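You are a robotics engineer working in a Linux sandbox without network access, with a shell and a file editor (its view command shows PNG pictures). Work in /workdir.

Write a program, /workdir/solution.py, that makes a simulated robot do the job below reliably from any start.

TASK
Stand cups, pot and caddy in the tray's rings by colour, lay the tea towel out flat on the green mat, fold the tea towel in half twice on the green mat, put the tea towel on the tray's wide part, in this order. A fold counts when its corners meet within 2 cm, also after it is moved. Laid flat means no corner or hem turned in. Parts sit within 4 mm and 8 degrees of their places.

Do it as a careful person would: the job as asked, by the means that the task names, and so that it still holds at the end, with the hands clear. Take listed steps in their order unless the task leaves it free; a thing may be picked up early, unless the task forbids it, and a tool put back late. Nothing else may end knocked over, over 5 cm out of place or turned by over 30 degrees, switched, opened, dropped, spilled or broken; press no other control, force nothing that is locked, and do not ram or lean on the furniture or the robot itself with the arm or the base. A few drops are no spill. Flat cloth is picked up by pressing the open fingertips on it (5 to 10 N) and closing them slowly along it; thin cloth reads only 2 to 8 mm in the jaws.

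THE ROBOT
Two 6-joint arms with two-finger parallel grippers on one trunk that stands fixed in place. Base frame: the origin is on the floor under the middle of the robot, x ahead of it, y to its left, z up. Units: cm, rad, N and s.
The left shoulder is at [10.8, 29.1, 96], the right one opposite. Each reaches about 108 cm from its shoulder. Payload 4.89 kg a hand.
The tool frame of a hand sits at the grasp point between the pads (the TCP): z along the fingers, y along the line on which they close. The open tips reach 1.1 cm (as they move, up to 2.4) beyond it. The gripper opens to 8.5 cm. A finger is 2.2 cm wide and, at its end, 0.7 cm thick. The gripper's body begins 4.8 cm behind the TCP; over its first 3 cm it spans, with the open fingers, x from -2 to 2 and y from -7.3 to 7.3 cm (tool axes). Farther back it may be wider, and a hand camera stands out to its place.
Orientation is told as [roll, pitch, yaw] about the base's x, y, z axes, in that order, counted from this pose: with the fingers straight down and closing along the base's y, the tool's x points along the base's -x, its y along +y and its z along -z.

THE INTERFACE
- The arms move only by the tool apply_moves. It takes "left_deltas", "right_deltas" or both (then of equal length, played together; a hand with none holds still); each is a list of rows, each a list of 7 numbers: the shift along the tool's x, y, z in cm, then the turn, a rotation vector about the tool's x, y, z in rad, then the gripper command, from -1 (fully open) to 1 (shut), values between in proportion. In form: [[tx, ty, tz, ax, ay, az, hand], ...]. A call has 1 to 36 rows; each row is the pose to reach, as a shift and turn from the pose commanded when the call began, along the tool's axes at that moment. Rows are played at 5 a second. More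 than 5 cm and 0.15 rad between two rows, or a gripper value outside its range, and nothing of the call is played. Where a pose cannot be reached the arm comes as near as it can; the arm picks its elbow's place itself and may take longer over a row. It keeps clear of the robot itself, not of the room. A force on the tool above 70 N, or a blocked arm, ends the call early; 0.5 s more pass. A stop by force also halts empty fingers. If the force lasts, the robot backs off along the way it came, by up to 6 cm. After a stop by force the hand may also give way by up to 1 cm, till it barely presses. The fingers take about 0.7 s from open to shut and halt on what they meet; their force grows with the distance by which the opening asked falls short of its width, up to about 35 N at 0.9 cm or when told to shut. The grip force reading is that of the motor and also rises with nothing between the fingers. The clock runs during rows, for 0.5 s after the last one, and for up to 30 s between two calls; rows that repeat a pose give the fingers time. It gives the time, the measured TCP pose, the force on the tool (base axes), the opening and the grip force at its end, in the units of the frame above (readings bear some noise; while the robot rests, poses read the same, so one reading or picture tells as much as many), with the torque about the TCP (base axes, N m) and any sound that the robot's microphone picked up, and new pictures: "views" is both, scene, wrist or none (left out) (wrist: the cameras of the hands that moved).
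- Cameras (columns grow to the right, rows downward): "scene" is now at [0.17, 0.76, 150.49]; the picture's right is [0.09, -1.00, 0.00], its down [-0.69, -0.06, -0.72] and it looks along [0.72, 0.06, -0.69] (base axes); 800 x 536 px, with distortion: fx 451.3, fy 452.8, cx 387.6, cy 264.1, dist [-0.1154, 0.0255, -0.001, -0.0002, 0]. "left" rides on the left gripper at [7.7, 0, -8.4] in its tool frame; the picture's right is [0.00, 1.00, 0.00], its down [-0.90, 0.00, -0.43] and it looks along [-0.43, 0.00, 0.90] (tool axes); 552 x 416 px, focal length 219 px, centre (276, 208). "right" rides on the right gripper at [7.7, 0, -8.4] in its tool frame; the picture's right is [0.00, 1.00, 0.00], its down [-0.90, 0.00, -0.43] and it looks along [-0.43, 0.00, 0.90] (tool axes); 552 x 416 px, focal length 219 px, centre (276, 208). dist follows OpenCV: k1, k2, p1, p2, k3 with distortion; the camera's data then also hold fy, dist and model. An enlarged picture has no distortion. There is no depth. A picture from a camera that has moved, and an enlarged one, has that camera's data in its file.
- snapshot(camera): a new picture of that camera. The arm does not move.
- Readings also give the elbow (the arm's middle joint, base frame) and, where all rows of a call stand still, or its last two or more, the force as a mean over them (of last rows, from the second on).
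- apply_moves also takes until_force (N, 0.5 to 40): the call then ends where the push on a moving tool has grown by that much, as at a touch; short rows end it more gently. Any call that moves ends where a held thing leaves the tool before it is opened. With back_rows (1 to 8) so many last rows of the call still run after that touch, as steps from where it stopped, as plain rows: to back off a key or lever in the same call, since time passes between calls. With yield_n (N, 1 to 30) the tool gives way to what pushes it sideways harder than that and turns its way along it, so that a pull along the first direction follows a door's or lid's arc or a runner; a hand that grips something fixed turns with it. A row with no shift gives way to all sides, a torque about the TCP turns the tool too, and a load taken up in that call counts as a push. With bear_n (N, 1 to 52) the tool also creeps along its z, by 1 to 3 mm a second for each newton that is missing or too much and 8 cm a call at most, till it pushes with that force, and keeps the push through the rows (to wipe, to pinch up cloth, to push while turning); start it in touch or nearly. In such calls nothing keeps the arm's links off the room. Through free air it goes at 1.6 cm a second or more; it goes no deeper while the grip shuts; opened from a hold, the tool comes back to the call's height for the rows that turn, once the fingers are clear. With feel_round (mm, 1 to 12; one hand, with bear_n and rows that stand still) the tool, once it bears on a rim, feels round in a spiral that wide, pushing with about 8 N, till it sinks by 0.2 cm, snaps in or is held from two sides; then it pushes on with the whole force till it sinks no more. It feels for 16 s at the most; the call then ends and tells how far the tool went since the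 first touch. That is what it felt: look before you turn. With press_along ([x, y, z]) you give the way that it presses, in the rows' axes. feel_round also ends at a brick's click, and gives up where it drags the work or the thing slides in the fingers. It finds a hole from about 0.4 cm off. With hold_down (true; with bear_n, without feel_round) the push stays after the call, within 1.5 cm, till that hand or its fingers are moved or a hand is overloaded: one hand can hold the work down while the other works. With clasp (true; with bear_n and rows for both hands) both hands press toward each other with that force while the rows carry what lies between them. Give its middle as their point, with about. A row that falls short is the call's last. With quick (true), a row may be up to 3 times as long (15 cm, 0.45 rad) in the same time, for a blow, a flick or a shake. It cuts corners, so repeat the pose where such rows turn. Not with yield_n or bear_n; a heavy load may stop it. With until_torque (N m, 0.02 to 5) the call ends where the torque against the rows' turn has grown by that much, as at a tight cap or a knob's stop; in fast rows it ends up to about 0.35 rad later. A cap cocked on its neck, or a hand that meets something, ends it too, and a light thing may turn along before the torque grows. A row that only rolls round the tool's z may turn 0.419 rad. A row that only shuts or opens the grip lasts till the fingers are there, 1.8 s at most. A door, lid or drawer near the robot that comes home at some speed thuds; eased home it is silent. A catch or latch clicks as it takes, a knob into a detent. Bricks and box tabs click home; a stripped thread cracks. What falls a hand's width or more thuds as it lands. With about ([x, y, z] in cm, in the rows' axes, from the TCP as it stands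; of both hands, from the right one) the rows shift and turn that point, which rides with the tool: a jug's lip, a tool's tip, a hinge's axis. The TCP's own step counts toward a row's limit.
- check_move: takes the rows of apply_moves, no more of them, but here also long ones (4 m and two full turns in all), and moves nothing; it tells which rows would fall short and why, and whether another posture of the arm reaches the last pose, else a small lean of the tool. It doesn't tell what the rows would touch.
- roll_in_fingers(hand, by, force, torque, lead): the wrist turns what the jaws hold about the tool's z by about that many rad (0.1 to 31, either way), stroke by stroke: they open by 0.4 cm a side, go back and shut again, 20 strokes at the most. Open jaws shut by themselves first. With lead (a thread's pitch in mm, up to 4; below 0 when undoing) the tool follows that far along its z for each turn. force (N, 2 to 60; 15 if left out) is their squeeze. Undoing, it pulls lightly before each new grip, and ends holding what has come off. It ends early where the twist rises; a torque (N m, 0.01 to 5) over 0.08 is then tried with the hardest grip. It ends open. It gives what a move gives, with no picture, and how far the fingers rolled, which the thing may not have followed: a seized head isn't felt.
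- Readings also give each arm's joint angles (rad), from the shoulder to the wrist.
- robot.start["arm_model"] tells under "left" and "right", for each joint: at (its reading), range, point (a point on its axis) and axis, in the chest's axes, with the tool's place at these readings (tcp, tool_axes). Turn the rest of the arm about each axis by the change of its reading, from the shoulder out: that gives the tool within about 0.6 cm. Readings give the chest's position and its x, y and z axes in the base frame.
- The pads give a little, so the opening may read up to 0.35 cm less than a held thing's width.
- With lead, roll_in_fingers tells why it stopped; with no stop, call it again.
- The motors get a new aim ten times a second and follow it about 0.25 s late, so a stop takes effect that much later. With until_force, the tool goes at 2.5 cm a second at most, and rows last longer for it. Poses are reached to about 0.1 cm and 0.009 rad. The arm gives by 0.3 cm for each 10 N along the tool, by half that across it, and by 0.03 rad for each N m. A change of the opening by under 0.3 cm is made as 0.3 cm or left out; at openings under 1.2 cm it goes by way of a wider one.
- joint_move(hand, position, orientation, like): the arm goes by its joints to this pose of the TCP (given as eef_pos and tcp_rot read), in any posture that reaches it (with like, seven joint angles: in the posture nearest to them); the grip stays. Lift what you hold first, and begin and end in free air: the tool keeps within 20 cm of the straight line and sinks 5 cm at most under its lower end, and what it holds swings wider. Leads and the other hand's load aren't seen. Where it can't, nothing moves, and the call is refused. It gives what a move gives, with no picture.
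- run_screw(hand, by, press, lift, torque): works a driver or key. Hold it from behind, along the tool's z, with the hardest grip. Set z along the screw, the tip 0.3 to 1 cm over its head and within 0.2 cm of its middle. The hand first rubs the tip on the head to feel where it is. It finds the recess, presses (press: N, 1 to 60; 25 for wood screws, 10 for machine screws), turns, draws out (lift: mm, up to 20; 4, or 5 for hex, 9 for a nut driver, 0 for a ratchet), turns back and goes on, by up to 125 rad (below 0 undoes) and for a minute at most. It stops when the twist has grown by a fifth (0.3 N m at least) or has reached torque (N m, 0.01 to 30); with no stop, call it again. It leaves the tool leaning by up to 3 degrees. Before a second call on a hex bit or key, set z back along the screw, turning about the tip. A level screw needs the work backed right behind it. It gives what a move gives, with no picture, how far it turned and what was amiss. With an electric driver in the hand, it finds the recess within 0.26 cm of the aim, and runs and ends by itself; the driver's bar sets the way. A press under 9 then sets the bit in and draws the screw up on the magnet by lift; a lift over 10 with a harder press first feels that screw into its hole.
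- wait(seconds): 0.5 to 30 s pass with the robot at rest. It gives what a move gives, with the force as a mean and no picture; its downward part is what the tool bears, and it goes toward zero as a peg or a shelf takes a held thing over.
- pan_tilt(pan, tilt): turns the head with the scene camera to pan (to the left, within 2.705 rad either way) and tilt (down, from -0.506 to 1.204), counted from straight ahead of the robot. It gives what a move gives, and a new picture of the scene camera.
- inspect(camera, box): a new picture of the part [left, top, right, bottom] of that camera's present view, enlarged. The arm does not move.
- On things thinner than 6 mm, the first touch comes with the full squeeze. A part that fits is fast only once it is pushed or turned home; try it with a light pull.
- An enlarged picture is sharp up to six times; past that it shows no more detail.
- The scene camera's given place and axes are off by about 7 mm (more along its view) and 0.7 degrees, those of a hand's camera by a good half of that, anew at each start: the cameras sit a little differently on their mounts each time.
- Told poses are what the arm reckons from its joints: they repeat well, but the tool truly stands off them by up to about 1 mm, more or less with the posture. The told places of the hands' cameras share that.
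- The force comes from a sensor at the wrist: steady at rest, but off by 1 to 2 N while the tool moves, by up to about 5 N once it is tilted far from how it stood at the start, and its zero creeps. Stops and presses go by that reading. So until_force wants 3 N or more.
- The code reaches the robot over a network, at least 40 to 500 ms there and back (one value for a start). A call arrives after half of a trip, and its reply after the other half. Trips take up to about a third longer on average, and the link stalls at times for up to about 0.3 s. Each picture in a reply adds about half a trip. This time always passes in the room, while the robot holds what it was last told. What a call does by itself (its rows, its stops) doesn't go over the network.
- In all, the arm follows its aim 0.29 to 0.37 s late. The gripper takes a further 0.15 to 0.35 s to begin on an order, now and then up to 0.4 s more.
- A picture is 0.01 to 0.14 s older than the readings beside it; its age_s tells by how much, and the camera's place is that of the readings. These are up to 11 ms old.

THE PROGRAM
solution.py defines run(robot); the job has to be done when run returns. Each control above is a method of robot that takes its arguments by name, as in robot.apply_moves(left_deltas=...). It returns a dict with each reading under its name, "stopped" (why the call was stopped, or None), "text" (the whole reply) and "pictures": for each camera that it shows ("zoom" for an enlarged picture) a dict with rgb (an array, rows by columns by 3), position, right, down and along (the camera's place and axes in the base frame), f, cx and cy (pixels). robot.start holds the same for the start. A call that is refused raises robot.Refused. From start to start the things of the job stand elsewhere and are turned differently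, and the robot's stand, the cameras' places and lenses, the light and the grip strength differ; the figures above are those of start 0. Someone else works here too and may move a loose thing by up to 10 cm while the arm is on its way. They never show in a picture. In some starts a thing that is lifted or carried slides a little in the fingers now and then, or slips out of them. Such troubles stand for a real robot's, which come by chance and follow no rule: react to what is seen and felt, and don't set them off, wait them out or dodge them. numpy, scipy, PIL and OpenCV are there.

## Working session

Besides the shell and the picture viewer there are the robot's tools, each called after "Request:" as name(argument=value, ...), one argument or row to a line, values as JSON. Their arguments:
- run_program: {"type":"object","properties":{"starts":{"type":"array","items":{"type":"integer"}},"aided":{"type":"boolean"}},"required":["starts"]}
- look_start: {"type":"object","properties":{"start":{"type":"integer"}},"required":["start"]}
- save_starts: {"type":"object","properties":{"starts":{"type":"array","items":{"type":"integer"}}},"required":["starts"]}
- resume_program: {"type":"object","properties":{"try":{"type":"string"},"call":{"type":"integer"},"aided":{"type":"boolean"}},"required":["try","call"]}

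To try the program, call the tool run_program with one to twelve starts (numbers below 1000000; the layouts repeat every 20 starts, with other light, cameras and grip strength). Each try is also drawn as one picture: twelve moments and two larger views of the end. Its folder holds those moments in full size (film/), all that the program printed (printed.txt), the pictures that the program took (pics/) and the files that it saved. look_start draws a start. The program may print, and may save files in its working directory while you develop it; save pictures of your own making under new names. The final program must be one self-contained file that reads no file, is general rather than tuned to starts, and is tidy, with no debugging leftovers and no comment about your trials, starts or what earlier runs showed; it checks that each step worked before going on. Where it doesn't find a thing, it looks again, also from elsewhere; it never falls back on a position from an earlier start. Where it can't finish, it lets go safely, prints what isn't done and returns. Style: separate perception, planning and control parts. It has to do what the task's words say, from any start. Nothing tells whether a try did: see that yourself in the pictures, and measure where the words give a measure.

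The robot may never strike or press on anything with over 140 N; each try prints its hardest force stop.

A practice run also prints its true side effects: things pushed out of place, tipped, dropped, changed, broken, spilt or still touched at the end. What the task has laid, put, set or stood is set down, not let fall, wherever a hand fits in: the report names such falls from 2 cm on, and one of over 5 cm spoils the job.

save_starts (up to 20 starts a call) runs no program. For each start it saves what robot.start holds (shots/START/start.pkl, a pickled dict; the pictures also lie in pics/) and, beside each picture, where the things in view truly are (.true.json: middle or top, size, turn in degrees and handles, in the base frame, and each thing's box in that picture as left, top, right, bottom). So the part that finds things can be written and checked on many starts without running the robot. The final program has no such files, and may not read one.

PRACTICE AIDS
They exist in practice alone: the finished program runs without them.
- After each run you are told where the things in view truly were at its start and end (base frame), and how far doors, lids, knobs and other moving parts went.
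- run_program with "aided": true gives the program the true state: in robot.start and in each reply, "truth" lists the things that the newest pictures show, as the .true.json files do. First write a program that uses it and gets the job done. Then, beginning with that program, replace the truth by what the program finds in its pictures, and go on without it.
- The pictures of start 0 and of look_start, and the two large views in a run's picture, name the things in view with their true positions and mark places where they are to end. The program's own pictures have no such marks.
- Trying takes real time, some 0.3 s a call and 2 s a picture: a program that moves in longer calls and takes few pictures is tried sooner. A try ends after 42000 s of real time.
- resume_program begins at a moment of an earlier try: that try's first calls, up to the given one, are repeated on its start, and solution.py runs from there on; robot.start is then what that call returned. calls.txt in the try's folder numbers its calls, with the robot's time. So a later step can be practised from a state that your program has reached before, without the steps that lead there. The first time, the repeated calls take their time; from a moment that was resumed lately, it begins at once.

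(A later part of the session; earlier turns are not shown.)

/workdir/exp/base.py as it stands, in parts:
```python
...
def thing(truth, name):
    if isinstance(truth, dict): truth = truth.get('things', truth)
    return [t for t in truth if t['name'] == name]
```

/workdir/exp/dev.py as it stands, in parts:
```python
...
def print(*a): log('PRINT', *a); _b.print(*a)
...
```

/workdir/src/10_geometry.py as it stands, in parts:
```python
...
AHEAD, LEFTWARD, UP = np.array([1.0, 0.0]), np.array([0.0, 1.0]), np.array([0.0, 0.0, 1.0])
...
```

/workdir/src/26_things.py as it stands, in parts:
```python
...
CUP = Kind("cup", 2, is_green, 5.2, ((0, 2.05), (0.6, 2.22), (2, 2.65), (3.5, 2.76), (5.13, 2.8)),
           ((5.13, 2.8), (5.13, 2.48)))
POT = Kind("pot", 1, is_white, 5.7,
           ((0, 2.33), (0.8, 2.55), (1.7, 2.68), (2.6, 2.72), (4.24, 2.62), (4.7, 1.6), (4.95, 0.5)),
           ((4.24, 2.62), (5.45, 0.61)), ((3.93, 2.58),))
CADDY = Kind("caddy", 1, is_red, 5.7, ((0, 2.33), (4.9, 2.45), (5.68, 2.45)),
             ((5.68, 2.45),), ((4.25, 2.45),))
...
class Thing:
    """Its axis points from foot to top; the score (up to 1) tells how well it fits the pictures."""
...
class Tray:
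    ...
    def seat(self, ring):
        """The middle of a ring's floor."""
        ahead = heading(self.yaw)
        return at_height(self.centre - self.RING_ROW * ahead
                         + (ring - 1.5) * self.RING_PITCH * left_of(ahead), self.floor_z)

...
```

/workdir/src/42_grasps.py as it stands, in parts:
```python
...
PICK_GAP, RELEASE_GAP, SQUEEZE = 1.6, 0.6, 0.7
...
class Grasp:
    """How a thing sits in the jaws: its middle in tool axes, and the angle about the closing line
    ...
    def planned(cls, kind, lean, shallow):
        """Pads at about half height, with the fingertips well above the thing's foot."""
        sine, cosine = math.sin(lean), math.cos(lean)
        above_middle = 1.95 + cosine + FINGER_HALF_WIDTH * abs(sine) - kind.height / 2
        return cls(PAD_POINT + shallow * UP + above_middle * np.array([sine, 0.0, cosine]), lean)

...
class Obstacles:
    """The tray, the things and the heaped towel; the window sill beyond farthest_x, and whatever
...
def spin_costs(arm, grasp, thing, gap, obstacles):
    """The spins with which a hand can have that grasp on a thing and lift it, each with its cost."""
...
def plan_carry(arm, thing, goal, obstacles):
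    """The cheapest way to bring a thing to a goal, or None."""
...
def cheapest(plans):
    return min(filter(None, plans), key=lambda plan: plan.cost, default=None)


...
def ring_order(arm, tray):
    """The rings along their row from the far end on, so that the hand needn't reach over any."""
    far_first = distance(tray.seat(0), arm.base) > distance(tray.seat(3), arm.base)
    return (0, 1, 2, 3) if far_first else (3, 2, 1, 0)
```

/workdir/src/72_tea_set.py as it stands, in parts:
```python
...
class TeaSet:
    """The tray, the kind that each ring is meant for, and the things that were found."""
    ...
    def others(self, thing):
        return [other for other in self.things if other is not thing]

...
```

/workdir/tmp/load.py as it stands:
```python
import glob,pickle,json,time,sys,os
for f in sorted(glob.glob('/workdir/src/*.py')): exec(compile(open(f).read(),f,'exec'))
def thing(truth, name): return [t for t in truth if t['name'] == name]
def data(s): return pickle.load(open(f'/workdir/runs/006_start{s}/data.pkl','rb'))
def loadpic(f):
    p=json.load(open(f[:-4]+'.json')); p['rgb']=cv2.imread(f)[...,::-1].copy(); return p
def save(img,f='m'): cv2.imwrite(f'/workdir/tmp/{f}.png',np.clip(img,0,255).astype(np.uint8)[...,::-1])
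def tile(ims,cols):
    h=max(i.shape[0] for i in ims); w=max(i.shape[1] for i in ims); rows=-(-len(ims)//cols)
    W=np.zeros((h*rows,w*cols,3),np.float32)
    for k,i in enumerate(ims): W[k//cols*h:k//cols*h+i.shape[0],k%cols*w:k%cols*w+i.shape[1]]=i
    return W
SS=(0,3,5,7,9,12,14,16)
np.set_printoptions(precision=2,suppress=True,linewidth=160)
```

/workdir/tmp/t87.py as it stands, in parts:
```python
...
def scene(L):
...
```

```bash
cd /workdir; cat src/00_head.py src/10_geometry.py src/60_rig.py src/62_cloth.py
```

```text
"""Sets a tea tray: cups, pot and caddy go into their rings, then the tea towel is spread on
the green mat, folded in half twice and laid on the tray's wide part.

Parts: geometry, perception, planning, control, and the job's steps. Units are cm, rad and N,
in the robot's base frame.
"""
import contextlib
import functools
import itertools
import math
from dataclasses import dataclass, replace

import cv2
import numpy as np
from scipy import ndimage, optimize
from scipy.spatial.transform import Rotation



# ======================================================================================
# Geometry
# ======================================================================================

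AHEAD, LEFTWARD, UP = np.array([1.0, 0.0]), np.array([0.0, 1.0]), np.array([0.0, 0.0, 1.0])
TOOL_DOWN = np.diag([-1.0, 1.0, -1.0])


def unit(vector):
    vector = np.asarray(vector, float)
    return vector / max(np.linalg.norm(vector), 1e-9)


def distance(a, b):
    return float(np.linalg.norm(np.asarray(a, float) - np.asarray(b, float)))


def heading(angle):
    return np.array([np.cos(angle), np.sin(angle)])


def angle_of(vector):
    return math.atan2(vector[1], vector[0])


def left_of(vector):
    return np.array([-vector[1], vector[0]])


def rotated(vector, angle):
    return vector[0] * heading(angle) + vector[1] * left_of(heading(angle))


def wrap(angle):
    return (angle + math.pi) % (2 * math.pi) - math.pi


def turn_between(first, second):
    return wrap(angle_of(second) - angle_of(first))


def at_height(xy, z):
    """Points of the plane (any leading shape) as 3D points at height z."""
    xy = np.asarray(xy, float)[..., :2]
    return np.concatenate([xy, np.broadcast_to(z, xy.shape[:-1])[..., None]], axis=-1)


def turn(rotation_vector):
    return Rotation.from_rotvec(rotation_vector).as_matrix()


@dataclass
class Pose:
    """A hand's pose: fingers down, turned by yaw, then leaned the way `lean` points and by
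    as many rad as it is long. The jaws close across the yaw's heading; the camera sits behind."""
    position: np.ndarray
    yaw: float = 0.0
    lean: np.ndarray = (0.0, 0.0)

    def __post_init__(self):
        self.position, self.lean = np.array(self.position, float), np.array(self.lean, float)
        self.axes = turn(at_height(-left_of(self.lean), 0.0)) @ turn(self.yaw * UP) @ TOOL_DOWN

    @classmethod
    def placing(cls, tool_point, place, yaw, lean):
        """The pose that puts a point given in tool axes at a place."""
        return cls(place - cls(np.zeros(3), yaw, lean).axes @ tool_point, yaw, lean)

    @classmethod
    def from_axes(cls, position, axes, yaw_near):
        lean = unit(axes[:2, 2]) * math.acos(min(1.0, -axes[2, 2]))
        upright = turn(at_height(left_of(lean), 0.0)) @ axes
        return cls(position, yaw_near + wrap(angle_of(-upright[:, 0]) - yaw_near), lean)

    def place_of(self, tool_points):
        return self.position + np.asarray(tool_points, float) @ self.axes.T

    def shifted(self, shift):
        return Pose(self.position + shift, self.yaw, self.lean)

    def raised_to(self, z):
        return Pose(at_height(self.position, z), self.yaw, self.lean)

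    def taken_along(self, frame):
        """Where the pose comes to be if the origin is moved and turned to a frame (x, y, angle)."""
        position = at_height(frame[:2] + rotated(self.position, frame[2]), self.position[2])
        return Pose(position, self.yaw + frame[2], rotated(self.lean, frame[2]))

    def toward(self, other, share):
        return Pose(self.position + share * (other.position - self.position),
                    self.yaw + share * (other.yaw - self.yaw),
                    self.lean + share * (other.lean - self.lean))

    def turn_to(self, other):
        """An upper bound on the angle turned on the way to another pose."""
        return abs(other.yaw - self.yaw) + distance(other.lean, self.lean)

    def gap_to(self, other):
        return distance(self.position, other.position) + 5.0 * self.turn_to(other)


@dataclass
class Rectangle:
    centre: np.ndarray
    along: np.ndarray
    length: float
    width: float

    @classmethod
    def around(cls, points):
        """The smallest rectangle round the points; `along` follows its longer side."""
        centre, (first, second), degrees = cv2.minAreaRect(np.float32(points))
        along = heading(math.radians(degrees))
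        if first < second:
            first, second, along = second, first, left_of(along)
        return cls(np.array(centre), along, first, second)

    def point(self, along, across):
        """The point at these shares (-1 to 1) of the half length and half width."""
        return (self.centre + along * self.length / 2 * self.along
                + across * self.width / 2 * left_of(self.along))

    def corners(self, grown=0.0):
        return np.array([self.point(a, b) + grown * (a * self.along + b * left_of(self.along))
                         for a, b in ((-1, -1), (1, -1), (1, 1), (-1, 1))])

    def margin(self, points):
        """How far inside the outline each point lies; negative outside."""
        offset = np.asarray(points, float)[..., :2] - self.centre
        return np.minimum(self.length / 2 - np.abs(offset @ self.along),
                          self.width / 2 - np.abs(offset @ left_of(self.along)))


@dataclass
class Quadrangle:
    """Four corners: near right, far right, far left, near left."""
    corners: np.ndarray

    @classmethod
    def fitting(cls, points):
        """The quadrangle whose sides pass closest to the points of an outline."""
        rough = Rectangle.around(points).corners()
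        rough = np.roll(rough, -np.argmin(rough.sum(axis=1)), axis=0)
        fit = optimize.least_squares(lambda values: cls(values.reshape(4, 2)).margin(points),
                                     rough.ravel(), loss="soft_l1", f_scale=0.2)
        return cls(fit.x.reshape(4, 2))

    @property
    def sides(self):
        return list(zip(self.corners, np.roll(self.corners, -1, axis=0)))

    @property
    def depths(self):
        """The lengths of the right and of the left side."""
        return np.array([distance(*side) for side in self.sides[0::2]])

    @property
    def breadths(self):
        """The lengths of the far and of the near side."""
        return np.array([distance(*side) for side in self.sides[1::2]])

    @property
    def diagonals(self):
        """Both diagonals, the shorter one first, each as its left end and its right end."""
        return sorted((self.corners[[2, 0]], self.corners[[3, 1]]), key=lambda ends: distance(*ends))

    @property
    def heading(self):
        """The direction from the near side's middle to the far side's."""
        return angle_of(self.point(1, 0) - self.point(-1, 0))

    @property
    def bearing(self):
        """The direction from the right side's middle to the left side's."""
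        return angle_of(self.point(0, 1) - self.point(0, -1))

    @property
    def skew(self):
        return distance(*self.diagonals[1]) - distance(*self.diagonals[0])

    def point(self, ahead, aside):
        """The point at these shares (-1 to 1) of the way from the middle to the far and left side."""
        return np.array([(1 + a * ahead) * (1 + b * aside) / 4
                         for a, b in ((-1, -1), (1, -1), (1, 1), (-1, 1))]) @ self.corners

    def margin(self, points):
        """How far inside the outline each point lies; negative outside."""
        return np.min([(points - a) @ left_of(unit(b - a)) for a, b in self.sides], axis=0)

    def misfit(self, points):
        """How far at most an outline strays from the sides, away from the corners."""
        away = np.linalg.norm(points[:, None] - self.corners, axis=2).min(axis=1) > 6.0
        return np.abs(self.margin(points[away])).max(initial=0.0)


# ======================================================================================
# Control: arms, grippers and cameras
# ======================================================================================

BRISK, STEADY, GENTLE = 4.8, 3.0, 1.0
PARKED = {"left": Pose([48.0, 62.0, 104.0]), "right": Pose([50.0, -50.0, 104.0])}


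class Rig:
    """The robot, commanded in poses of the base frame. Paces are in cm a row."""

    def __init__(self, robot):
        self.robot, self.reply = robot, robot.start
        self.arms = {hand: Arm(robot.start, hand) for hand in HANDS}
        self.asked = {hand: min(FULLY_OPEN, self.opening(hand)) for hand in HANDS}
        self.carries_thing = False
        self.lenses = dict(robot.start["pictures"])
        self.mounts = {camera: np.zeros(6) for camera in self.lenses}
        self.whites = {camera: white_of(picture["rgb"]) for camera, picture in self.lenses.items()}

    def call(self, control, **arguments):
        try:
            return getattr(self.robot, control)(**arguments)
        except self.robot.Refused as refusal:
            raise Trouble(f"{control} was refused ({refusal})") from None

    def pose(self, hand):
        axes = Rotation.from_euler("xyz", self.reply[hand + "_tcp_rot"]).as_matrix() @ TOOL_DOWN
        return Pose.from_axes(self.reply[hand + "_eef_pos"], axes,
                              self.arms[hand].rough_yaw(self.reply[hand + "_joint angles"]))

    def opening(self, hand):
        return self.reply[hand + "_width"]

    def tip(self, hand):
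        return self.pose(hand).place_of(tip_reach(self.opening(hand)) * UP)

    @staticmethod
    def row(base, pose, opening):
        return [*map(float, (pose.position - base.position) @ base.axes),
                *map(float, Rotation.from_matrix(base.axes.T @ pose.axes).as_rotvec()),
                float(1 - 2 * opening / FULLY_OPEN)]

    def play(self, rows, openings=None, **options):
        """Plays rows of poses, in as many calls as it takes; tells whether they all ran.

        A call also ends where an arm lags a little or cloth drops off the fingers. The rows are
        then taken up from there.
        """
        first, total = 0, min(map(len, rows.values()), default=0)
        while first < total:
            bases = {hand: self.pose(hand) for hand in rows}
            indices = list(itertools.takewhile(
                lambda index: all(bases[hand].turn_to(rows[hand][index]) < 2.4 for hand in rows),
                range(first, min(first + 36, total))))
            self.reply = self.call("apply_moves", **options, **{hand + "_deltas": [
                self.row(bases[hand], rows[hand][index], openings[index] if openings else self.asked[hand])
                for index in indices] for hand in rows})
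            stopped = self.reply["stopped"]
            if stopped and (self.carries_thing or "left the tool" not in stopped):
                return False
            gaps = [max(self.pose(hand).gap_to(rows[hand][index]) for hand in rows) for index in indices]
            if not stopped and min(gaps) > 1.6:
                raise Trouble("an arm fell short of a pose")
            ran_out = not stopped and gaps[-1] < max(min(gaps) + 0.1, 1.0)
            first = indices[-1] + 1 if ran_out else max(indices[np.argmin(gaps)], first + 1)
        return True

    def move(self, paths, pace=BRISK):
        """Moves one hand or both together along lists of poses."""
        paths = {hand: [self.pose(hand), *map(self.arms[hand].eased, path)]
                 for hand, path in paths.items()}
        if paths and not self.play(path_rows(paths, pace)):
            raise Trouble(self.reply["stopped"])

    def go(self, hand, *poses, pace=BRISK):
        self.move({hand: poses}, pace)

    def go_until_touch(self, hand, *poses, pace, force=4.0):
        """Moves along poses; tells whether the hand met something on the way."""
        return not self.play(path_rows({hand: [self.pose(hand), *poses]}, pace), until_force=force)

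    def feel_for_hole(self, hand):
        """Presses what the hand holds down and feels round until it sinks."""
        pose = self.pose(hand)
        self.play({hand: [pose] * 2}, bear_n=8.0, feel_round=5.0,
                  press_along=[*map(float, -UP @ pose.axes)])

    def preset(self, hands, opening):
        """Asks for an opening that the jaws take during the next move."""
        self.asked.update({hand: opening for hand in hands})
        self.carries_thing = False

    def grip(self, hands, opening):
        """Sets the opening of the hands' jaws and waits for them."""
        self.preset(hands, opening)
        self.play({hand: [self.pose(hand)] for hand in hands})

    def shut_on_ground(self, hands, press):
        """Shuts the jaws slowly and with their tips pressing down."""
        for _ in range(3):
            count = round(max(map(self.opening, hands)) / 0.45) + 1
            deltas = {}
            for hand in hands:
                pose, first = self.pose(hand), min(self.opening(hand), FULLY_OPEN)
                steps = [first, first, *np.linspace(first, 0.0, count), 0.0]
                deltas[hand + "_deltas"] = [self.row(pose, pose, step * (step > 1.25)) for step in steps]
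            self.reply = self.call("apply_moves", **deltas, bear_n=press)
            if not self.reply["stopped"]:
                break
        self.preset(hands, 0.0)

    def rise(self, hands, z, pace=STEADY):
        """Lifts the hands that are lower than z straight up to that height."""
        poses = {hand: self.pose(hand) for hand in hands}
        self.move({hand: [pose.raised_to(z)] for hand, pose in poses.items()
                   if pose.position[2] < z - 1}, pace)

    def park(self, hands):
        self.move({hand: [PARKED[hand]] for hand in hands if self.pose(hand).gap_to(PARKED[hand]) > 2})

    def turn_head(self, pan, tilt):
        self.reply = self.call("pan_tilt", pan=pan, tilt=tilt)
        self.lenses["scene"] = self.reply["pictures"]["scene"]

    def picture(self, camera, framing=None):
        """A new picture; enlarged round the points of framing, if they are given."""
        if framing is None:
            return self.call("snapshot", camera=camera)["pictures"][camera]
        lens = self.lenses[camera]
        if camera in HANDS:
            pose = self.pose(camera)
            axes = zip(("right", "down", "along"), CAMERA_AXES @ pose.axes.T)
            lens = dict(lens, position=pose.place_of(CAMERA_PLACE), **dict(axes))
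        pixels = View(lens, self.mounts[camera]).project(framing)[0]
        size = np.array(lens["rgb"].shape[1::-1])
        half = size / 2 * np.clip((np.ptp(pixels, axis=0) / size).max(), 0.17, 0.98)
        middle = np.clip((pixels.min(axis=0) + pixels.max(axis=0)) / 2, half, size - half)
        box = [int(round(value)) for value in (*(middle - half), *(middle + half))]
        return self.call("inspect", camera=camera, box=box)["pictures"]["zoom"]

    def view(self, camera, picture):
        return View(picture, self.mounts[camera], self.whites[camera],
                    self.opening(camera) if camera in HANDS else None)

    def look(self, camera, framing=None):
        return self.view(camera, self.picture(camera, framing))


# ======================================================================================
# Control: pinching, stretching, sliding and letting go of cloth
# ======================================================================================

PINCH_PRESS, SLIDE_PRESS = 8.0, 5.0


def set_fingertips_down(rig, poses, clear_z):
    """Brings the hands by way of a clear height to just above the poses; an idle one makes room."""
    rig.rise(HANDS, clear_z, BRISK)
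    rig.park([hand for hand in HANDS if hand not in poses])
    rig.move({hand: [pose.raised_to(clear_z), pose.shifted(3.5 * UP)]
              for hand, pose in poses.items()})
    rig.move({hand: [pose.shifted(0.4 * UP)] for hand, pose in poses.items()}, GENTLE)


def holds_cloth(rig, hand):
    return rig.asked[hand] == 0.0 and 0.06 < rig.opening(hand) < 2.2


def check_hold(rig, hands):
    if not all(holds_cloth(rig, hand) for hand in hands):
        raise Trouble("the towel is not between the fingers")


def take_cloth(rig, pinches, clear_z):
    """Presses the open fingertips on the cloth, shuts them and checks that they hold it."""
    for hand, pinch in pinches.items():
        rig.preset([hand], pinch.opening)
    set_fingertips_down(rig, {hand: pinch.pose for hand, pinch in pinches.items()}, clear_z)
    rig.shut_on_ground(pinches, PINCH_PRESS)
    check_hold(rig, pinches)


def carry_cloth(rig, paths, pace):
    rig.move(paths, pace)
    check_hold(rig, paths)


def pull_taut(rig, longest, pace):
    """Moves the hands apart along y until the cloth between them is taut; returns its span."""
    def span():
        return rig.tip("left")[1] - rig.tip("right")[1]

    shift = at_height(LEFTWARD * max(longest - span(), 0.0) / 2, 0.0)
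    paths = {hand: [rig.pose(hand), rig.pose(hand).shifted(SIDE[hand] * shift)] for hand in HANDS}
    rig.play(path_rows(paths, pace), until_force=3.0)
    check_hold(rig, HANDS)
    return span()


def release_cloth(rig, hands, clear_z):
    """Opens the jaws if they are shut and draws the fingers back along themselves, then up."""
    rig.grip([hand for hand in hands if rig.asked[hand] < PARTED], PARTED)
    rig.move({hand: [pose.shifted(-5.0 * pose.axes[:, 2])]
              for hand in hands for pose in [rig.pose(hand)]}, 2.0)
    rig.rise(hands, clear_z, BRISK)


def slide_cloth(rig, strokes, opening, clear_z, pace=GENTLE):
    """Presses the open fingertips on the cloth and slides it along strokes."""
    rig.preset(strokes, opening)
    set_fingertips_down(rig, {hand: poses[0] for hand, poses in strokes.items()}, clear_z)
    rows = path_rows(strokes, pace)
    for first in range(0, min(map(len, rows.values())), 32):
        above = {hand: (rig.pose(hand).position - rows[hand][first].position) * UP for hand in rows}
        rig.play({hand: [rig.pose(hand)] * 4 + [pose.shifted(above[hand]) for pose in poses[first:][:32]]
                  for hand, poses in rows.items()}, bear_n=SLIDE_PRESS)
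    rig.rise(strokes, clear_z)


def slide_held_cloth(rig, paths, clear_z):
    """Slides cloth that the left hand holds, with the right fingertips pressed on its other end."""
    landing = paths["right"][0]
    rig.preset(["right"], WIDE_OPENING)
    rig.go("right", landing.raised_to(clear_z + 3.0), landing.shifted(3.5 * UP))
    rig.move({"left": paths["left"][:1], "right": [landing.shifted(0.4 * UP)]}, GENTLE)
    rig.play({"right": [rig.pose("right")] * 5}, bear_n=PINCH_PRESS)
    rows = path_rows(paths, 1.2)
    for first in range(0, len(rows["left"]), 24):
        easing = np.clip((rig.reply["right_ft_force"][2] - PINCH_PRESS) / 40, -0.2, 0.2)
        above = (rig.pose("right").position - rows["right"][max(first - 1, 0)].position + easing) * UP
        if not rig.play({"left": rows["left"][first:][:24],
                         "right": [pose.shifted(above) for pose in rows["right"][first:][:24]]}):
            raise Trouble(rig.reply["stopped"])
        check_hold(rig, ["left"])
    rig.rise(["right"], clear_z + 3.0)
    rig.park(["right"])


def scoop_cloth(rig, strokes, clear_z):
    """Takes the open fingertips along strokes without pressing."""
    rig.preset(strokes, PINCH_OPENING)
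    set_fingertips_down(rig, {hand: poses[0] for hand, poses in strokes.items()}, clear_z)
    rig.move(strokes, 0.4)
    rig.rise(strokes, clear_z)


def work_jaws(rig, grips, stations):
    """Plays one row for each station of face grips, with the opening that it tells."""
    rig.preset(grips, stations[-1][-1])
    rig.play(grip_paths(grips, stations), [opening for *_, opening in stations])


def take_hem(rig, grips, approach, clear_z):
    """Takes a hem that hangs over the table's edge by its faces; tells whether all hands have it."""
    around, lifting, shutting = approach
    rig.park([hand for hand in HANDS if hand not in grips])
    rig.preset(grips, FULLY_OPEN)
    rig.move(grip_paths(grips, around[:1]))
    rig.move(grip_paths(grips, around[1:]), STEADY)
    rig.move(grip_paths(grips, lifting), 0.7)
    work_jaws(rig, grips, shutting)
    if all(holds_cloth(rig, hand) for hand in grips):
        return True
    release_cloth(rig, grips, clear_z)
    return False
```

```bash
cd /workdir; cat src/74_towel.py src/75_flat.py src/76_folds.py src/90_run.py
```

```text
# ======================================================================================
# The job: bringing the towel onto the mat and spreading it
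# ======================================================================================

def flat_middle(table):
    """Where the spread towel's middle is meant to be: on the mat's near part, in easy reach."""
    return np.array([table.near_x + 4.0 + TOWEL_WIDTH / 2, table.mat.centre[1]])


def look_at_mat(rig, table):
    """The towel as the right hand's camera sees it from above the mat."""
    middle = flat_middle(table) + 1.5 * AHEAD
    rig.move({"left": [Pose([table.near_x + 5.0, table.left_y + 22.0, table.z + 24.0], -0.6)],
              "right": [rig.arms["right"].viewpoint(at_height(middle, table.z), 52.0)]})
    frame = Rectangle(middle + 2.0 * AHEAD, LEFTWARD, table.mat.length + 4, 48.0)
    view = rig.look("right", at_height(frame.corners(), table.z))
    return TowelView(view, table.mat, table.z, is_green)


def draw_out(rig, table, hand, pinch):
    """Lifts the pinched towel till it hangs freely and draws it out across the mat."""
    other = HANDS[1 - HANDS.index(hand)]
    hang = math.hypot(TOWEL_LENGTH, TOWEL_WIDTH) - 3.0
    travel = hang + (7.0 if hand == "left" else 0.0)  # the table is free only on the tray's side
    last = np.array([table.near_x + 7.0, table.mat.centre[1] - SIDE[hand] * 20.5])
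    turned = turn_between(pinch.ridge, TRAIL[hand])
    rig.rise([other], table.z + 20, BRISK)
    rig.park([other])
    carry_cloth(rig, {hand: [
        pinch.at(pinch.spot, table.z + 12), pinch.at(pinch.spot, table.z + hang + 1, turned / 2),
        *(pinch.at(last + (travel - gone) * TRAIL[hand], table.z + height, turned)
          for gone, height in laying_track(hang - 1.0, travel, 1.6))]}, 4.0)
    release_cloth(rig, [hand], table.clear_z)


def fetch_towel(rig, table, tea_set, misses):
    """Brings the towel onto the mat from wherever the head sees its stripes."""
    rig.park(HANDS)
    view = rig.look("scene")
    seen = {"left": stripe_spots(view, *table.tray_side, table.z + 2.0),
            "right": stripe_spots(view, *table.other_side, table.z + 2.0)}
    hand = "right" if len(seen["right"]) > 2 * len(seen["left"]) + 10 else "left"
    middle = seen[hand].mean(axis=0) if len(seen[hand]) > 3 else np.mean(table.tray_side, axis=0)
    for standoff in (46.0, 30.0):
        rig.go(hand, rig.arms[hand].viewpoint(at_height(middle, table.z), standoff, 0.0, -0.2))
        spots = stripe_spots(rig.look(hand), middle - 30, middle + 30, table.z + 1.0, 0.25)
        if len(spots) < 40:
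            raise Trouble("the towel was not found")
        middle = spots[SIDE[hand] * (spots[:, 1] - np.median(spots[:, 1])) >= 0].mean(axis=0)
    pinch = plan_fetch(rig.arms, hand, spots, tea_set.obstacles_for(None), misses)
    if pinch is None:
        raise Trouble("the fingers cannot get at the towel")
    misses.places.append(pinch.spot)
    take_cloth(rig, {hand: pinch}, table.clear_z)
    draw_out(rig, table, hand, pinch)


def spread_out(rig, table, pinches, way):
    """Lifts the towel with both hands, pulls it taut and lays it out.

    Returns the way it went, or None if it turned out to be held by its diagonal. Then it is laid
    toward the robot, with its tips drawn in so that they stay on the mat.
    """
    take_cloth(rig, pinches, table.clear_z)
    hold, hang, travel, middle = Hold(pinches), TOWEL_WIDTH - 3.4, 38.0, flat_middle(table)
    hold.span -= 1.5
    carry_cloth(rig, hold.paths(hold.lifting(middle, math.pi / 2, table.z, hang + 2.8)), 4.0)
    hold.span = pull_taut(rig, math.hypot(TOWEL_LENGTH, TOWEL_WIDTH), 0.3) - 0.5
    by_diagonal = hold.span > TOWEL_LENGTH
    way = -AHEAD if by_diagonal else way
    stations = [(middle + (gone - travel + 16.0) * way, table.z + height, math.pi / 2)
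                for gone, height in laying_track(hang, travel, 2.0, 16.0)]
    carry_cloth(rig, hold.paths(stations[:1]), STEADY)
    carry_cloth(rig, hold.paths(stations[1:]), STEADY)
    if by_diagonal:
        hold.span = TOWEL_LENGTH - 1.0
        carry_cloth(rig, hold.paths(stations[-1:]), GENTLE)
    release_cloth(rig, HANDS, table.clear_z)
    return None if by_diagonal else way


def open_further(rig, table, towel, misses, ways):
    """Takes the towel on the mat by two tips if two are far enough apart, else by one.

    Returns the way in which both hands laid it out by a hem, if they did. `ways` lists that for
    the lifts so far; what has been tried several times over makes way for something else.
    """
    repeated = [way for way in ways[-2:] if way is not None]
    pinches, way = plan_spread(rig.arms, towel, table.z, misses, sum(repeated, np.zeros(2)) / 3)
    if pinches and (towel.is_open or len(ways) % 6):
        misses.places += [pinch.spot for pinch in pinches.values()]
        return spread_out(rig, table, pinches, way)
    lift = plan_lift(rig.arms, towel, table.z, misses)
    if lift is None:
        raise Trouble("no tip of the towel is within reach")
    hand, pinch = lift
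    misses.places.append(pinch.spot)
    take_cloth(rig, {hand: pinch}, table.clear_z)
    draw_out(rig, table, hand, pinch)
    return None


def free_hands(rig, table):
    """After a mishap: lets go of the towel, laying it down first if a hand has it in the air."""
    aloft = [hand for hand in HANDS if holds_cloth(rig, hand) and rig.tip(hand)[2] > table.z + 4][:1]
    release_cloth(rig, [hand for hand in HANDS if hand not in aloft and (
        holds_cloth(rig, hand) or rig.tip(hand)[2] < table.z + 6)], table.clear_z)
    for hand in aloft:
        over_table = np.maximum(rig.tip(hand)[:2], (table.near_x + 8.0, -math.inf))
        pinch = Pinch(rig.arms[hand], over_table, TRAIL[hand], 0.0, rig.pose(hand))
        try:
            draw_out(rig, table, hand, pinch)
        except Trouble:
            release_cloth(rig, [hand], table.clear_z)


# ======================================================================================
# The job: laying the towel flat. Each step takes a look at it and returns a new one.
# ======================================================================================

def lies_spread(towel, table):
    """Whether the towel shows its full size and lies across the mat, within easy reach."""
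    return (towel.is_spread(1.0) and abs(towel.quadrangle.bearing - math.pi / 2) < 0.35
            and towel.quadrangle.point(0, 0)[0] < flat_middle(table)[0] + 6.0)


def slide_into_place(rig, table, towel, way):
    goal = flat_middle(table) + TOWEL_WIDTH / 2 * way
    slide_cloth(rig, plan_slide(rig.arms, towel, way, goal[0], table.z), PINCH_OPENING, table.clear_z)
    return look_at_mat(rig, table)


def roll_out_hems(rig, table, towel, first_way):
    """Slides a nearly open towel to and fro until no long hem is turned under."""
    for way, least_share in ((first_way, 0.7), (-first_way, 0.87), (first_way, 0.87)):
        if lies_spread(towel, table) or towel.area < least_share * TOWEL_AREA:
            break
        towel = slide_into_place(rig, table, towel, way)
    return towel


def hang_over_edge(rig, table, towel, middle_y):
    strokes = plan_overhang(rig.arms, towel.quadrangle, table.edge_x, middle_y, table.z + 0.15)
    slide_cloth(rig, strokes, WIDE_OPENING, table.clear_z)
    return look_at_mat(rig, table)


def smooth_corners(rig, table, towel):
    """Lays down corners that stand up, which hardly shows from above, or that lie on top."""
    for pair in ((3, 0), (2, 1)):
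        corners = {hand: towel.corners[index] for hand, index in zip(HANDS, pair)}
        scoop_cloth(rig, {hand: plan_scoop(rig.arms[hand], corner,
                                           table.z + (0.1 if corner.is_turned_in else 0.4))
                          for hand, corner in corners.items()}, table.clear_z)
    return look_at_mat(rig, table)


def strip_near_corners(rig, table, towel):
    """Lets the near corners hang over the table's edge and draws them back over it, which
    turns them out."""
    if not any(towel.corners[index].is_turned_in for index in (0, 3)):
        return towel
    towel = hang_over_edge(rig, table, towel, table.mat.centre[1])
    return slide_into_place(rig, table, towel, AHEAD)


def bring_far_corners_near(rig, table, towel):
    """Turns the towel round on the mat if a far corner is turned in."""
    if not any(towel.corners[index].is_turned_in for index in (1, 2)):
        return towel
    for goal in (flat_middle(table) + 4.5 * AHEAD, flat_middle(table)):
        if towel.is_open:
            strokes = plan_quarter_turn(rig.arms, towel.quadrangle, goal, table.z)
            slide_cloth(rig, strokes, PINCH_OPENING, table.clear_z)
            towel = look_at_mat(rig, table)
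    return towel


def square_up(rig, table, towel):
    for _ in range(4):
        if lies_spread(towel, table) and towel.quadrangle.skew > 0.6:
            strokes = plan_squaring(rig.arms, towel.quadrangle, table.z)
            slide_cloth(rig, strokes, PINCH_OPENING, table.clear_z, 0.25)
            towel = look_at_mat(rig, table)
    return towel


def has_corners_out(towel):
    return not any(corner.is_turned_in for corner in towel.corners)


def make_neat(rig, table, towel):
    """Turns a spread towel's corners out, squares it and smooths it."""
    for cure in (strip_near_corners, smooth_corners, bring_far_corners_near, strip_near_corners,
                 smooth_corners, strip_near_corners):
        if lies_spread(towel, table) and not has_corners_out(towel):
            towel = roll_out_hems(rig, table, cure(rig, table, towel), -AHEAD)
    for step in (square_up, smooth_corners):
        if lies_spread(towel, table) and has_corners_out(towel):
            towel = step(rig, table, towel)
    return towel


def lay_flat(rig, table, tea_set):
    """Works on the towel until a fresh look shows it flat and square; returns its outline."""
    misses, ways, just_laid = Misses(), [None], True
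    for _ in range(40):
        try:
            towel = look_at_mat(rig, table)
            if just_laid:
                just_laid = False
                if ways[-1] is not None:
                    towel = roll_out_hems(rig, table, towel, -ways[-1])
                towel = make_neat(rig, table, towel)
            if lies_spread(towel, table) and has_corners_out(towel):
                return towel.quadrangle
            if towel.area < 120:
                fetch_towel(rig, table, tea_set, misses)
                ways = [None]
            else:
                ways.append(open_further(rig, table, towel, misses, ways))
            misses, just_laid = Misses(), True
        except Trouble as trouble:
            print(f"Looking again: {trouble}.")
            free_hands(rig, table)
    raise Trouble("the towel could not be laid flat")


# ======================================================================================
# The job: folding the towel in half twice
# ======================================================================================

def fold_first(rig, table, flat):
    """Halves the towel's length: lifts it by its middle line so that the halves hang together,
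    and lays them out with the crease on the left. Returns a new look at it.

    The hands lean with the cloth: round a sharp bend at the fingers, the halves would shift.
    """
    pinches = plan_crease(rig.arms, flat, table.z)
    take_cloth(rig, pinches, table.clear_z)
    hold, hang, lean = Hold(pinches), TOWEL_LENGTH / 2 - 0.7, 0.6
    hold.span -= 0.2
    travel, x, base = hang + 10.5, flat_middle(table)[0] - 1.5, rig.arms["right"].base
    in_reach = base[1] + math.sqrt(max(88.0 ** 2 - (x + hold.span / 2 - base[0]) ** 2, 0.0))
    first = np.array([x, np.clip(in_reach, table.mat.centre[1], table.left_y - 6.0) - travel])
    carry_cloth(rig, hold.paths(hold.lifting(first, math.pi, table.z, hang + 2.8)), STEADY)
    carry_cloth(rig, hold.paths([
        (first + gone * LEFTWARD, table.z + height, math.pi, -lean * min(gone / hang, 1.0) * LEFTWARD)
        for gone, height in laying_track(hang, travel, 1.0 + lean)[1:]]), 2.5)
    release_cloth(rig, HANDS, table.clear_z)
    half = look_at_mat(rig, table)
    if not half.is_folded_to(TOWEL_WIDTH, TOWEL_LENGTH / 2, 1.2):
        raise Trouble("the towel's corners do not meet after the first fold")
    for corner in half.corners[:2]:
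        scoop_cloth(rig, {"right": plan_scoop(rig.arms["right"], corner, table.z + 0.5)}, table.clear_z)
    return half


def grip_near_hems(rig, table, half):
    """Slides the half-folded towel till its near hems hang over the table's edge and takes both
    by their faces, which a pinch from above can't. Returns the grips."""
    goal = np.array([table.edge_x - OVERHANG + TOWEL_WIDTH,
                     min(table.left_y - 2.0 - TOWEL_LENGTH / 4, 0.0)])
    for _ in range(5):
        if half.area < 0.3 * TOWEL_AREA or abs(half.quadrangle.breadths[0] - TOWEL_LENGTH / 2) > 1.5:
            break
        outline = half.quadrangle
        if (np.abs(outline.point(1, 0) - goal) > (0.6, 2.0)).any() or abs(outline.heading) > 0.035:
            half = hang_over_edge(rig, table, half, goal[1])
            continue
        grips = plan_hem_grips(outline.point(-1, 0)[1], outline.breadths[1] - 4.6, table.z)
        if take_hem(rig, grips, hem_approach(table.edge_x, OVERHANG + 0.1, 2.7, 0.42), table.clear_z):
            return grips
        half = look_at_mat(rig, table)
    raise Trouble("the half-folded towel's hems could not be gripped")


def sight_far_corner(rig, table, hand, expected):
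    """Where the far corner lies ahead of a hand that has the near one in the air."""
    axes = np.array([AHEAD, SIDE[hand] * LEFTWARD])
    patch = Rectangle(expected - (1.0, 1.2) @ axes, AHEAD, 12.0, 8.0)
    view = rig.look(hand, at_height(patch.corners(1.0), table.z))
    ahead, outward = axes @ (TowelView(view, patch, table.z + 0.15, is_green).outline - expected).T
    hem, side = ahead[outward < -1.2], outward[ahead > -4.0]
    if min(len(hem), len(side)) == 0 or max(abs(hem.max()), 1.5 * abs(side.max())) > 3.0:
        return expected
    return expected + [np.median(edge[edge > edge.max() - 0.8]) for edge in (hem, side)] @ axes


def fold_second(rig, table, half):
    """Halves the towel's width: carries the near hems over to the far ones. Returns a new look.

    Drawn taut toward the robot, the cloth's length up to the far hem tells how much of it the
    jaws hold. The open end's layers may lie a little apart; then their middle counts.
    """
    layers_apart = np.array([0.0, max(half.quadrangle.depths[0] - half.quadrangle.depths[1], 0.0)])
    grips = grip_near_hems(rig, table, half)
    taut_x, usual_length = max(table.edge_x - 6.2, NEAREST_TIP_X), TOWEL_WIDTH - 3.4
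    carry_cloth(rig, grip_paths(grips, [(taut_x, 3.0, 0.95, 0.0)]), GENTLE)
    stretch = pull_taut(rig, TOWEL_LENGTH / 2, 0.15) - 0.5 - grips["left"].lane + grips["right"].lane
    for hand, grip in grips.items():
        grip.lane += SIDE[hand] * stretch / 2
    crease_x, radius = taut_x + usual_length - TOWEL_WIDTH / 2, usual_length + 0.9 - TOWEL_WIDTH / 2
    carry_cloth(rig, grip_paths(grips, [(crease_x - 0.58 * radius, 0.58 * radius, 1.1, 0.0),
                                        (crease_x, 0.95 * radius, 1.55, 0.0)]), 1.5)
    expected = np.array([(taut_x + usual_length, grips[hand].lane + 2.0 * SIDE[hand]) for hand in HANDS])
    far = np.array([sight_far_corner(rig, table, *pair) for pair in zip(HANDS, expected)])
    for grip in grips.values():
        grip.lane += (far - expected)[1, 1]
    far_x = far[:, 0] - layers_apart / 2
    last_x = 2 * far_x - taut_x - TOWEL_WIDTH + 0.1
    pitch = steepest_pitch(rig.arms, grips, last_x, 1.9, 2.15)
    carry_cloth(rig, grip_paths(grips, [(last_x - 0.4 * radius, 0.6 * radius, min(pitch, 1.9), 0.0),
                                        (last_x, 1.9, pitch, 0.0)]), 1.2)
    opening, wiping = hem_release(last_x, pitch, far_x)
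    work_jaws(rig, grips, opening)
    rig.move(grip_paths(grips, wiping), 0.35)
    rig.rise(HANDS, table.clear_z)
    packet = look_at_mat(rig, table)
    if not packet.is_folded_to(TOWEL_LENGTH / 2, TOWEL_WIDTH / 2, 1.2):
        raise Trouble("the towel's corners do not meet after the second fold")
    return packet


# ======================================================================================
# The job: putting the folded towel on the tray
# ======================================================================================

def sight_tray(rig, table, tea_set):
    """Looks with the head whether the tray still stands where it did, and notes it if not."""
    view = rig.look("scene", at_height(tea_set.tray.footprint.corners(8.0), table.z))
    if refine_tray([view], tea_set.tray, tea_set.things)[1] < 0.35:
        tea_set.tray = find_tray([view], *table.tray_side, table.z) or tea_set.tray


def grip_closed_end(rig, table, packet, swing):
    """Turns and slides the packet till its closed end hangs over the table's edge, and takes that
    end by its faces. A pinch would raise a pleat and let the layers shift. Returns the grip."""
    middle, angle = packet.quadrangle.point(0, 0), packet.quadrangle.bearing - math.pi
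    goal_x = table.edge_x - PACKET_OVERHANG + TOWEL_LENGTH / 4
    for _ in range(5):
        if abs(middle[0] - goal_x) > 0.7 or abs(angle) > 0.06:
            stroke = plan_packet_overhang(rig.arms["left"], middle, angle, table.edge_x, table.z + 0.3)
            slide_cloth(rig, {"left": stroke}, WIDE_OPENING, table.clear_z)
        else:
            grip = FaceGrip(table.z, middle[1], swing, -1)
            approach = hem_approach(table.edge_x, PACKET_OVERHANG, 1.9, 0.33)
            if take_hem(rig, {"left": grip}, approach, table.clear_z):
                return grip
        packet = look_at_mat(rig, table)
        if packet.area < 0.1 * TOWEL_AREA or abs(packet.quadrangle.breadths[0] - TOWEL_WIDTH / 2) > 1.5:
            break
        angle = packet.quadrangle.heading
        middle = packet.quadrangle.point(1, 0) - TOWEL_LENGTH / 4 * heading(angle)
    raise Trouble("the folded towel could not be gripped")


def look_at_wide_part(rig, tray):
    place = tray.wide_part
    rig.preset(["left"], FULLY_OPEN)
    rig.go("left", rig.arms["left"].viewpoint(at_height(place.centre, tray.floor_z), 38.0))
    return TowelView(rig.look("left", at_height(place.corners(2.0), tray.floor_z)), place,
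                     tray.floor_z + 0.2, is_brownish)


def put_on_tray(rig, table, tea_set, packet):
    rig.park(HANDS)
    sight_tray(rig, table, tea_set)
    tow = plan_tow(rig.arms, tea_set.obstacles_for(None), table.edge_x, packet.quadrangle.point(0, 0)[1])
    held_y = grip_closed_end(rig, table, packet, tow.grip.swing).lane
    slide_held_cloth(rig, tow.lining_up(held_y), table.clear_z)
    carry_cloth(rig, grip_paths({"left": tow.grip}, tow.towing()), 1.2)
    work_jaws(rig, {"left": tow.grip}, tow.letting_go())
    release_cloth(rig, ["left"], table.clear_z)
    if not look_at_wide_part(rig, tea_set.tray).is_folded_to(TOWEL_LENGTH / 2, TOWEL_WIDTH / 2, 1.3):
        raise Trouble("the towel does not lie folded on the tray")


def fold_onto_tray(rig, table, tea_set):
    """Spreads, folds and moves the towel; begins anew if a fold or the move goes wrong."""
    for _ in range(8):
        flat = lay_flat(rig, table, tea_set)
        try:
            packet = fold_second(rig, table, fold_first(rig, table, flat))
            put_on_tray(rig, table, tea_set, packet)
            return
        except Trouble as trouble:
            print(f"Beginning anew with the towel: {trouble}.")
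            free_hands(rig, table)
    raise Trouble("the towel could not be folded and put on the tray")


# ======================================================================================
# The job as a whole
# ======================================================================================

def withdraw(rig):
    """Opens the jaws where they are and takes the hands up and away."""
    for hand in HANDS:
        try:
            if rig.asked[hand] < rig.opening(hand) - 0.07:
                rig.grip([hand], min(rig.opening(hand) + 2.0, FULLY_OPEN))
            rig.rise([hand], PARKED[hand].position[2] - 10.0)
            rig.park([hand])
        except Trouble as trouble:
            print(f"The {hand} hand could not be taken away: {trouble}.")


def run(robot):
    rig = Rig(robot)
    to_do = ["stand cups, pot and caddy in their rings",
             "spread the towel, fold it twice and put it on the tray",
             "make sure that cups, pot and caddy still stand in their rings"]
    try:
        table = measure_table(rig)
        tea_set = seat_tea_set(rig, table)
        del to_do[0]
        fold_onto_tray(rig, table, tea_set)
        del to_do[0]
        seat_tea_set(rig, table, tea_set)
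        print("Done.")
    except Trouble as trouble:
        print(f"Stopped: {trouble}. Not done: {'; '.join(to_do)}.")
    withdraw(rig)
```

```bash
cd /workdir; cat > tmp/t95.py <<'EOF'
exec(open('/workdir/tmp/t87.py').read().split("if __name__")[0])
L=14
for fy in (78,200):
  for kinds in ([CUP,CUP,POT,CADDY],[CADDY,POT,CUP,CUP]):
    arm,table,tray,things,spots=scene(L); out=[]
    ts=TeaSet(table,tray,kinds,things,spots)
    ob=lambda t: Obstacles(tray,ts.others(t),spots,table.farthest_x,table.mat.centre[1]+fy)
    for ring in ring_order(arm,tray):
        goal=Thing(kinds[ring],tray.seat(ring),UP)
        c=cheapest(plan_carry(arm,t,goal,ob(t)) for t in ts.loose if t.kind is goal.kind)
        if not c:
            out.append('NONE')
            for t in ts.loose:
                if t.kind is goal.kind:
                    for lean in np.arange(0,1.2,.2):
                        g=Grasp.planned(t.kind,lean,0)
                        print('   ',lean,len(list(spin_costs(arm,g,t,PICK_GAP,ob(t)))),len(list(spin_costs(arm,g,goal,RELEASE_GAP,ob(t)))))
            continue
        out.append(f"r{ring} {goal.foot[:2].round(1)} from {c.thing.foot[:2].round(1)} {c.cost:.1f} l{c.grasp.lean:+.1f} y{c.pick_spin:+.1f} {c.goal_spin:+.1f}"); c.thing.foot=goal.foot
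    print(fy,'\n  '.join(out))
print(table.farthest_x, table.mat.centre, tray.centre)
EOF
python3 tmp/t95.py
```

```text
    0.0 37 0
    0.2 37 0
    0.4 37 0
    0.6000000000000001 37 0
    0.8 33 0
    1.0 0 0
    0.0 0 0
    0.2 0 0
    0.4 0 0
    0.6000000000000001 8 0
    0.8 10 0
    1.0 0 0
78 r3 [108.8  25.2] from [83.4 12.1] 1.5 l+0.7 y-0.5 -0.5
  r2 [107.9  31.9] from [60.7  8.7] 1.9 l+0.6 y-0.5 -0.5
  NONE
  r0 [106.1  45.4] from [70.   8.6] 1.2 l+0.5 y+0.5 +0.5
    0.0 37 0
    0.2 37 0
    0.4 37 0
    0.6000000000000001 37 0
    0.8 36 0
    1.0 0 0
78 r3 [108.8  25.2] from [100.8   8. ] 1.5 l+0.7 y+0.2 +0.0
  r2 [107.9  31.9] from [70.   8.6] 2.5 l+0.6 y-0.6 -0.5
  NONE
  r0 [106.1  45.4] from [83.4 12.1] 1.2 l+0.5 y+0.5 +0.5
200 r3 [108.8  25.2] from [83.4 12.1] 1.5 l+0.7 y-0.5 -0.5
  r2 [107.9  31.9] from [60.7  8.7] 1.7 l+0.7 y-0.6 -0.6
  r1 [107.   38.6] from [70.   8.6] 1.6 l+0.7 y-0.8 -0.8
  r0 [106.1  45.4] from [100.8   8. ] 1.7 l+0.7 y-0.8 -0.8
200 r3 [108.8  25.2] from [100.8   8. ] 1.5 l+0.7 y+0.2 +0.0
  r2 [107.9  31.9] from [70.   8.6] 2.0 l+0.8 y-1.9 -0.8
  r1 [107.   38.6] from [60.7  8.7] 1.7 l+0.7 y-0.8 -0.8
  r0 [106.1  45.4] from [83.4 12.1] 1.7 l+0.7 y-0.8 -0.8
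107.0 [ 84.  -20.2] [97.4 33.9]
```

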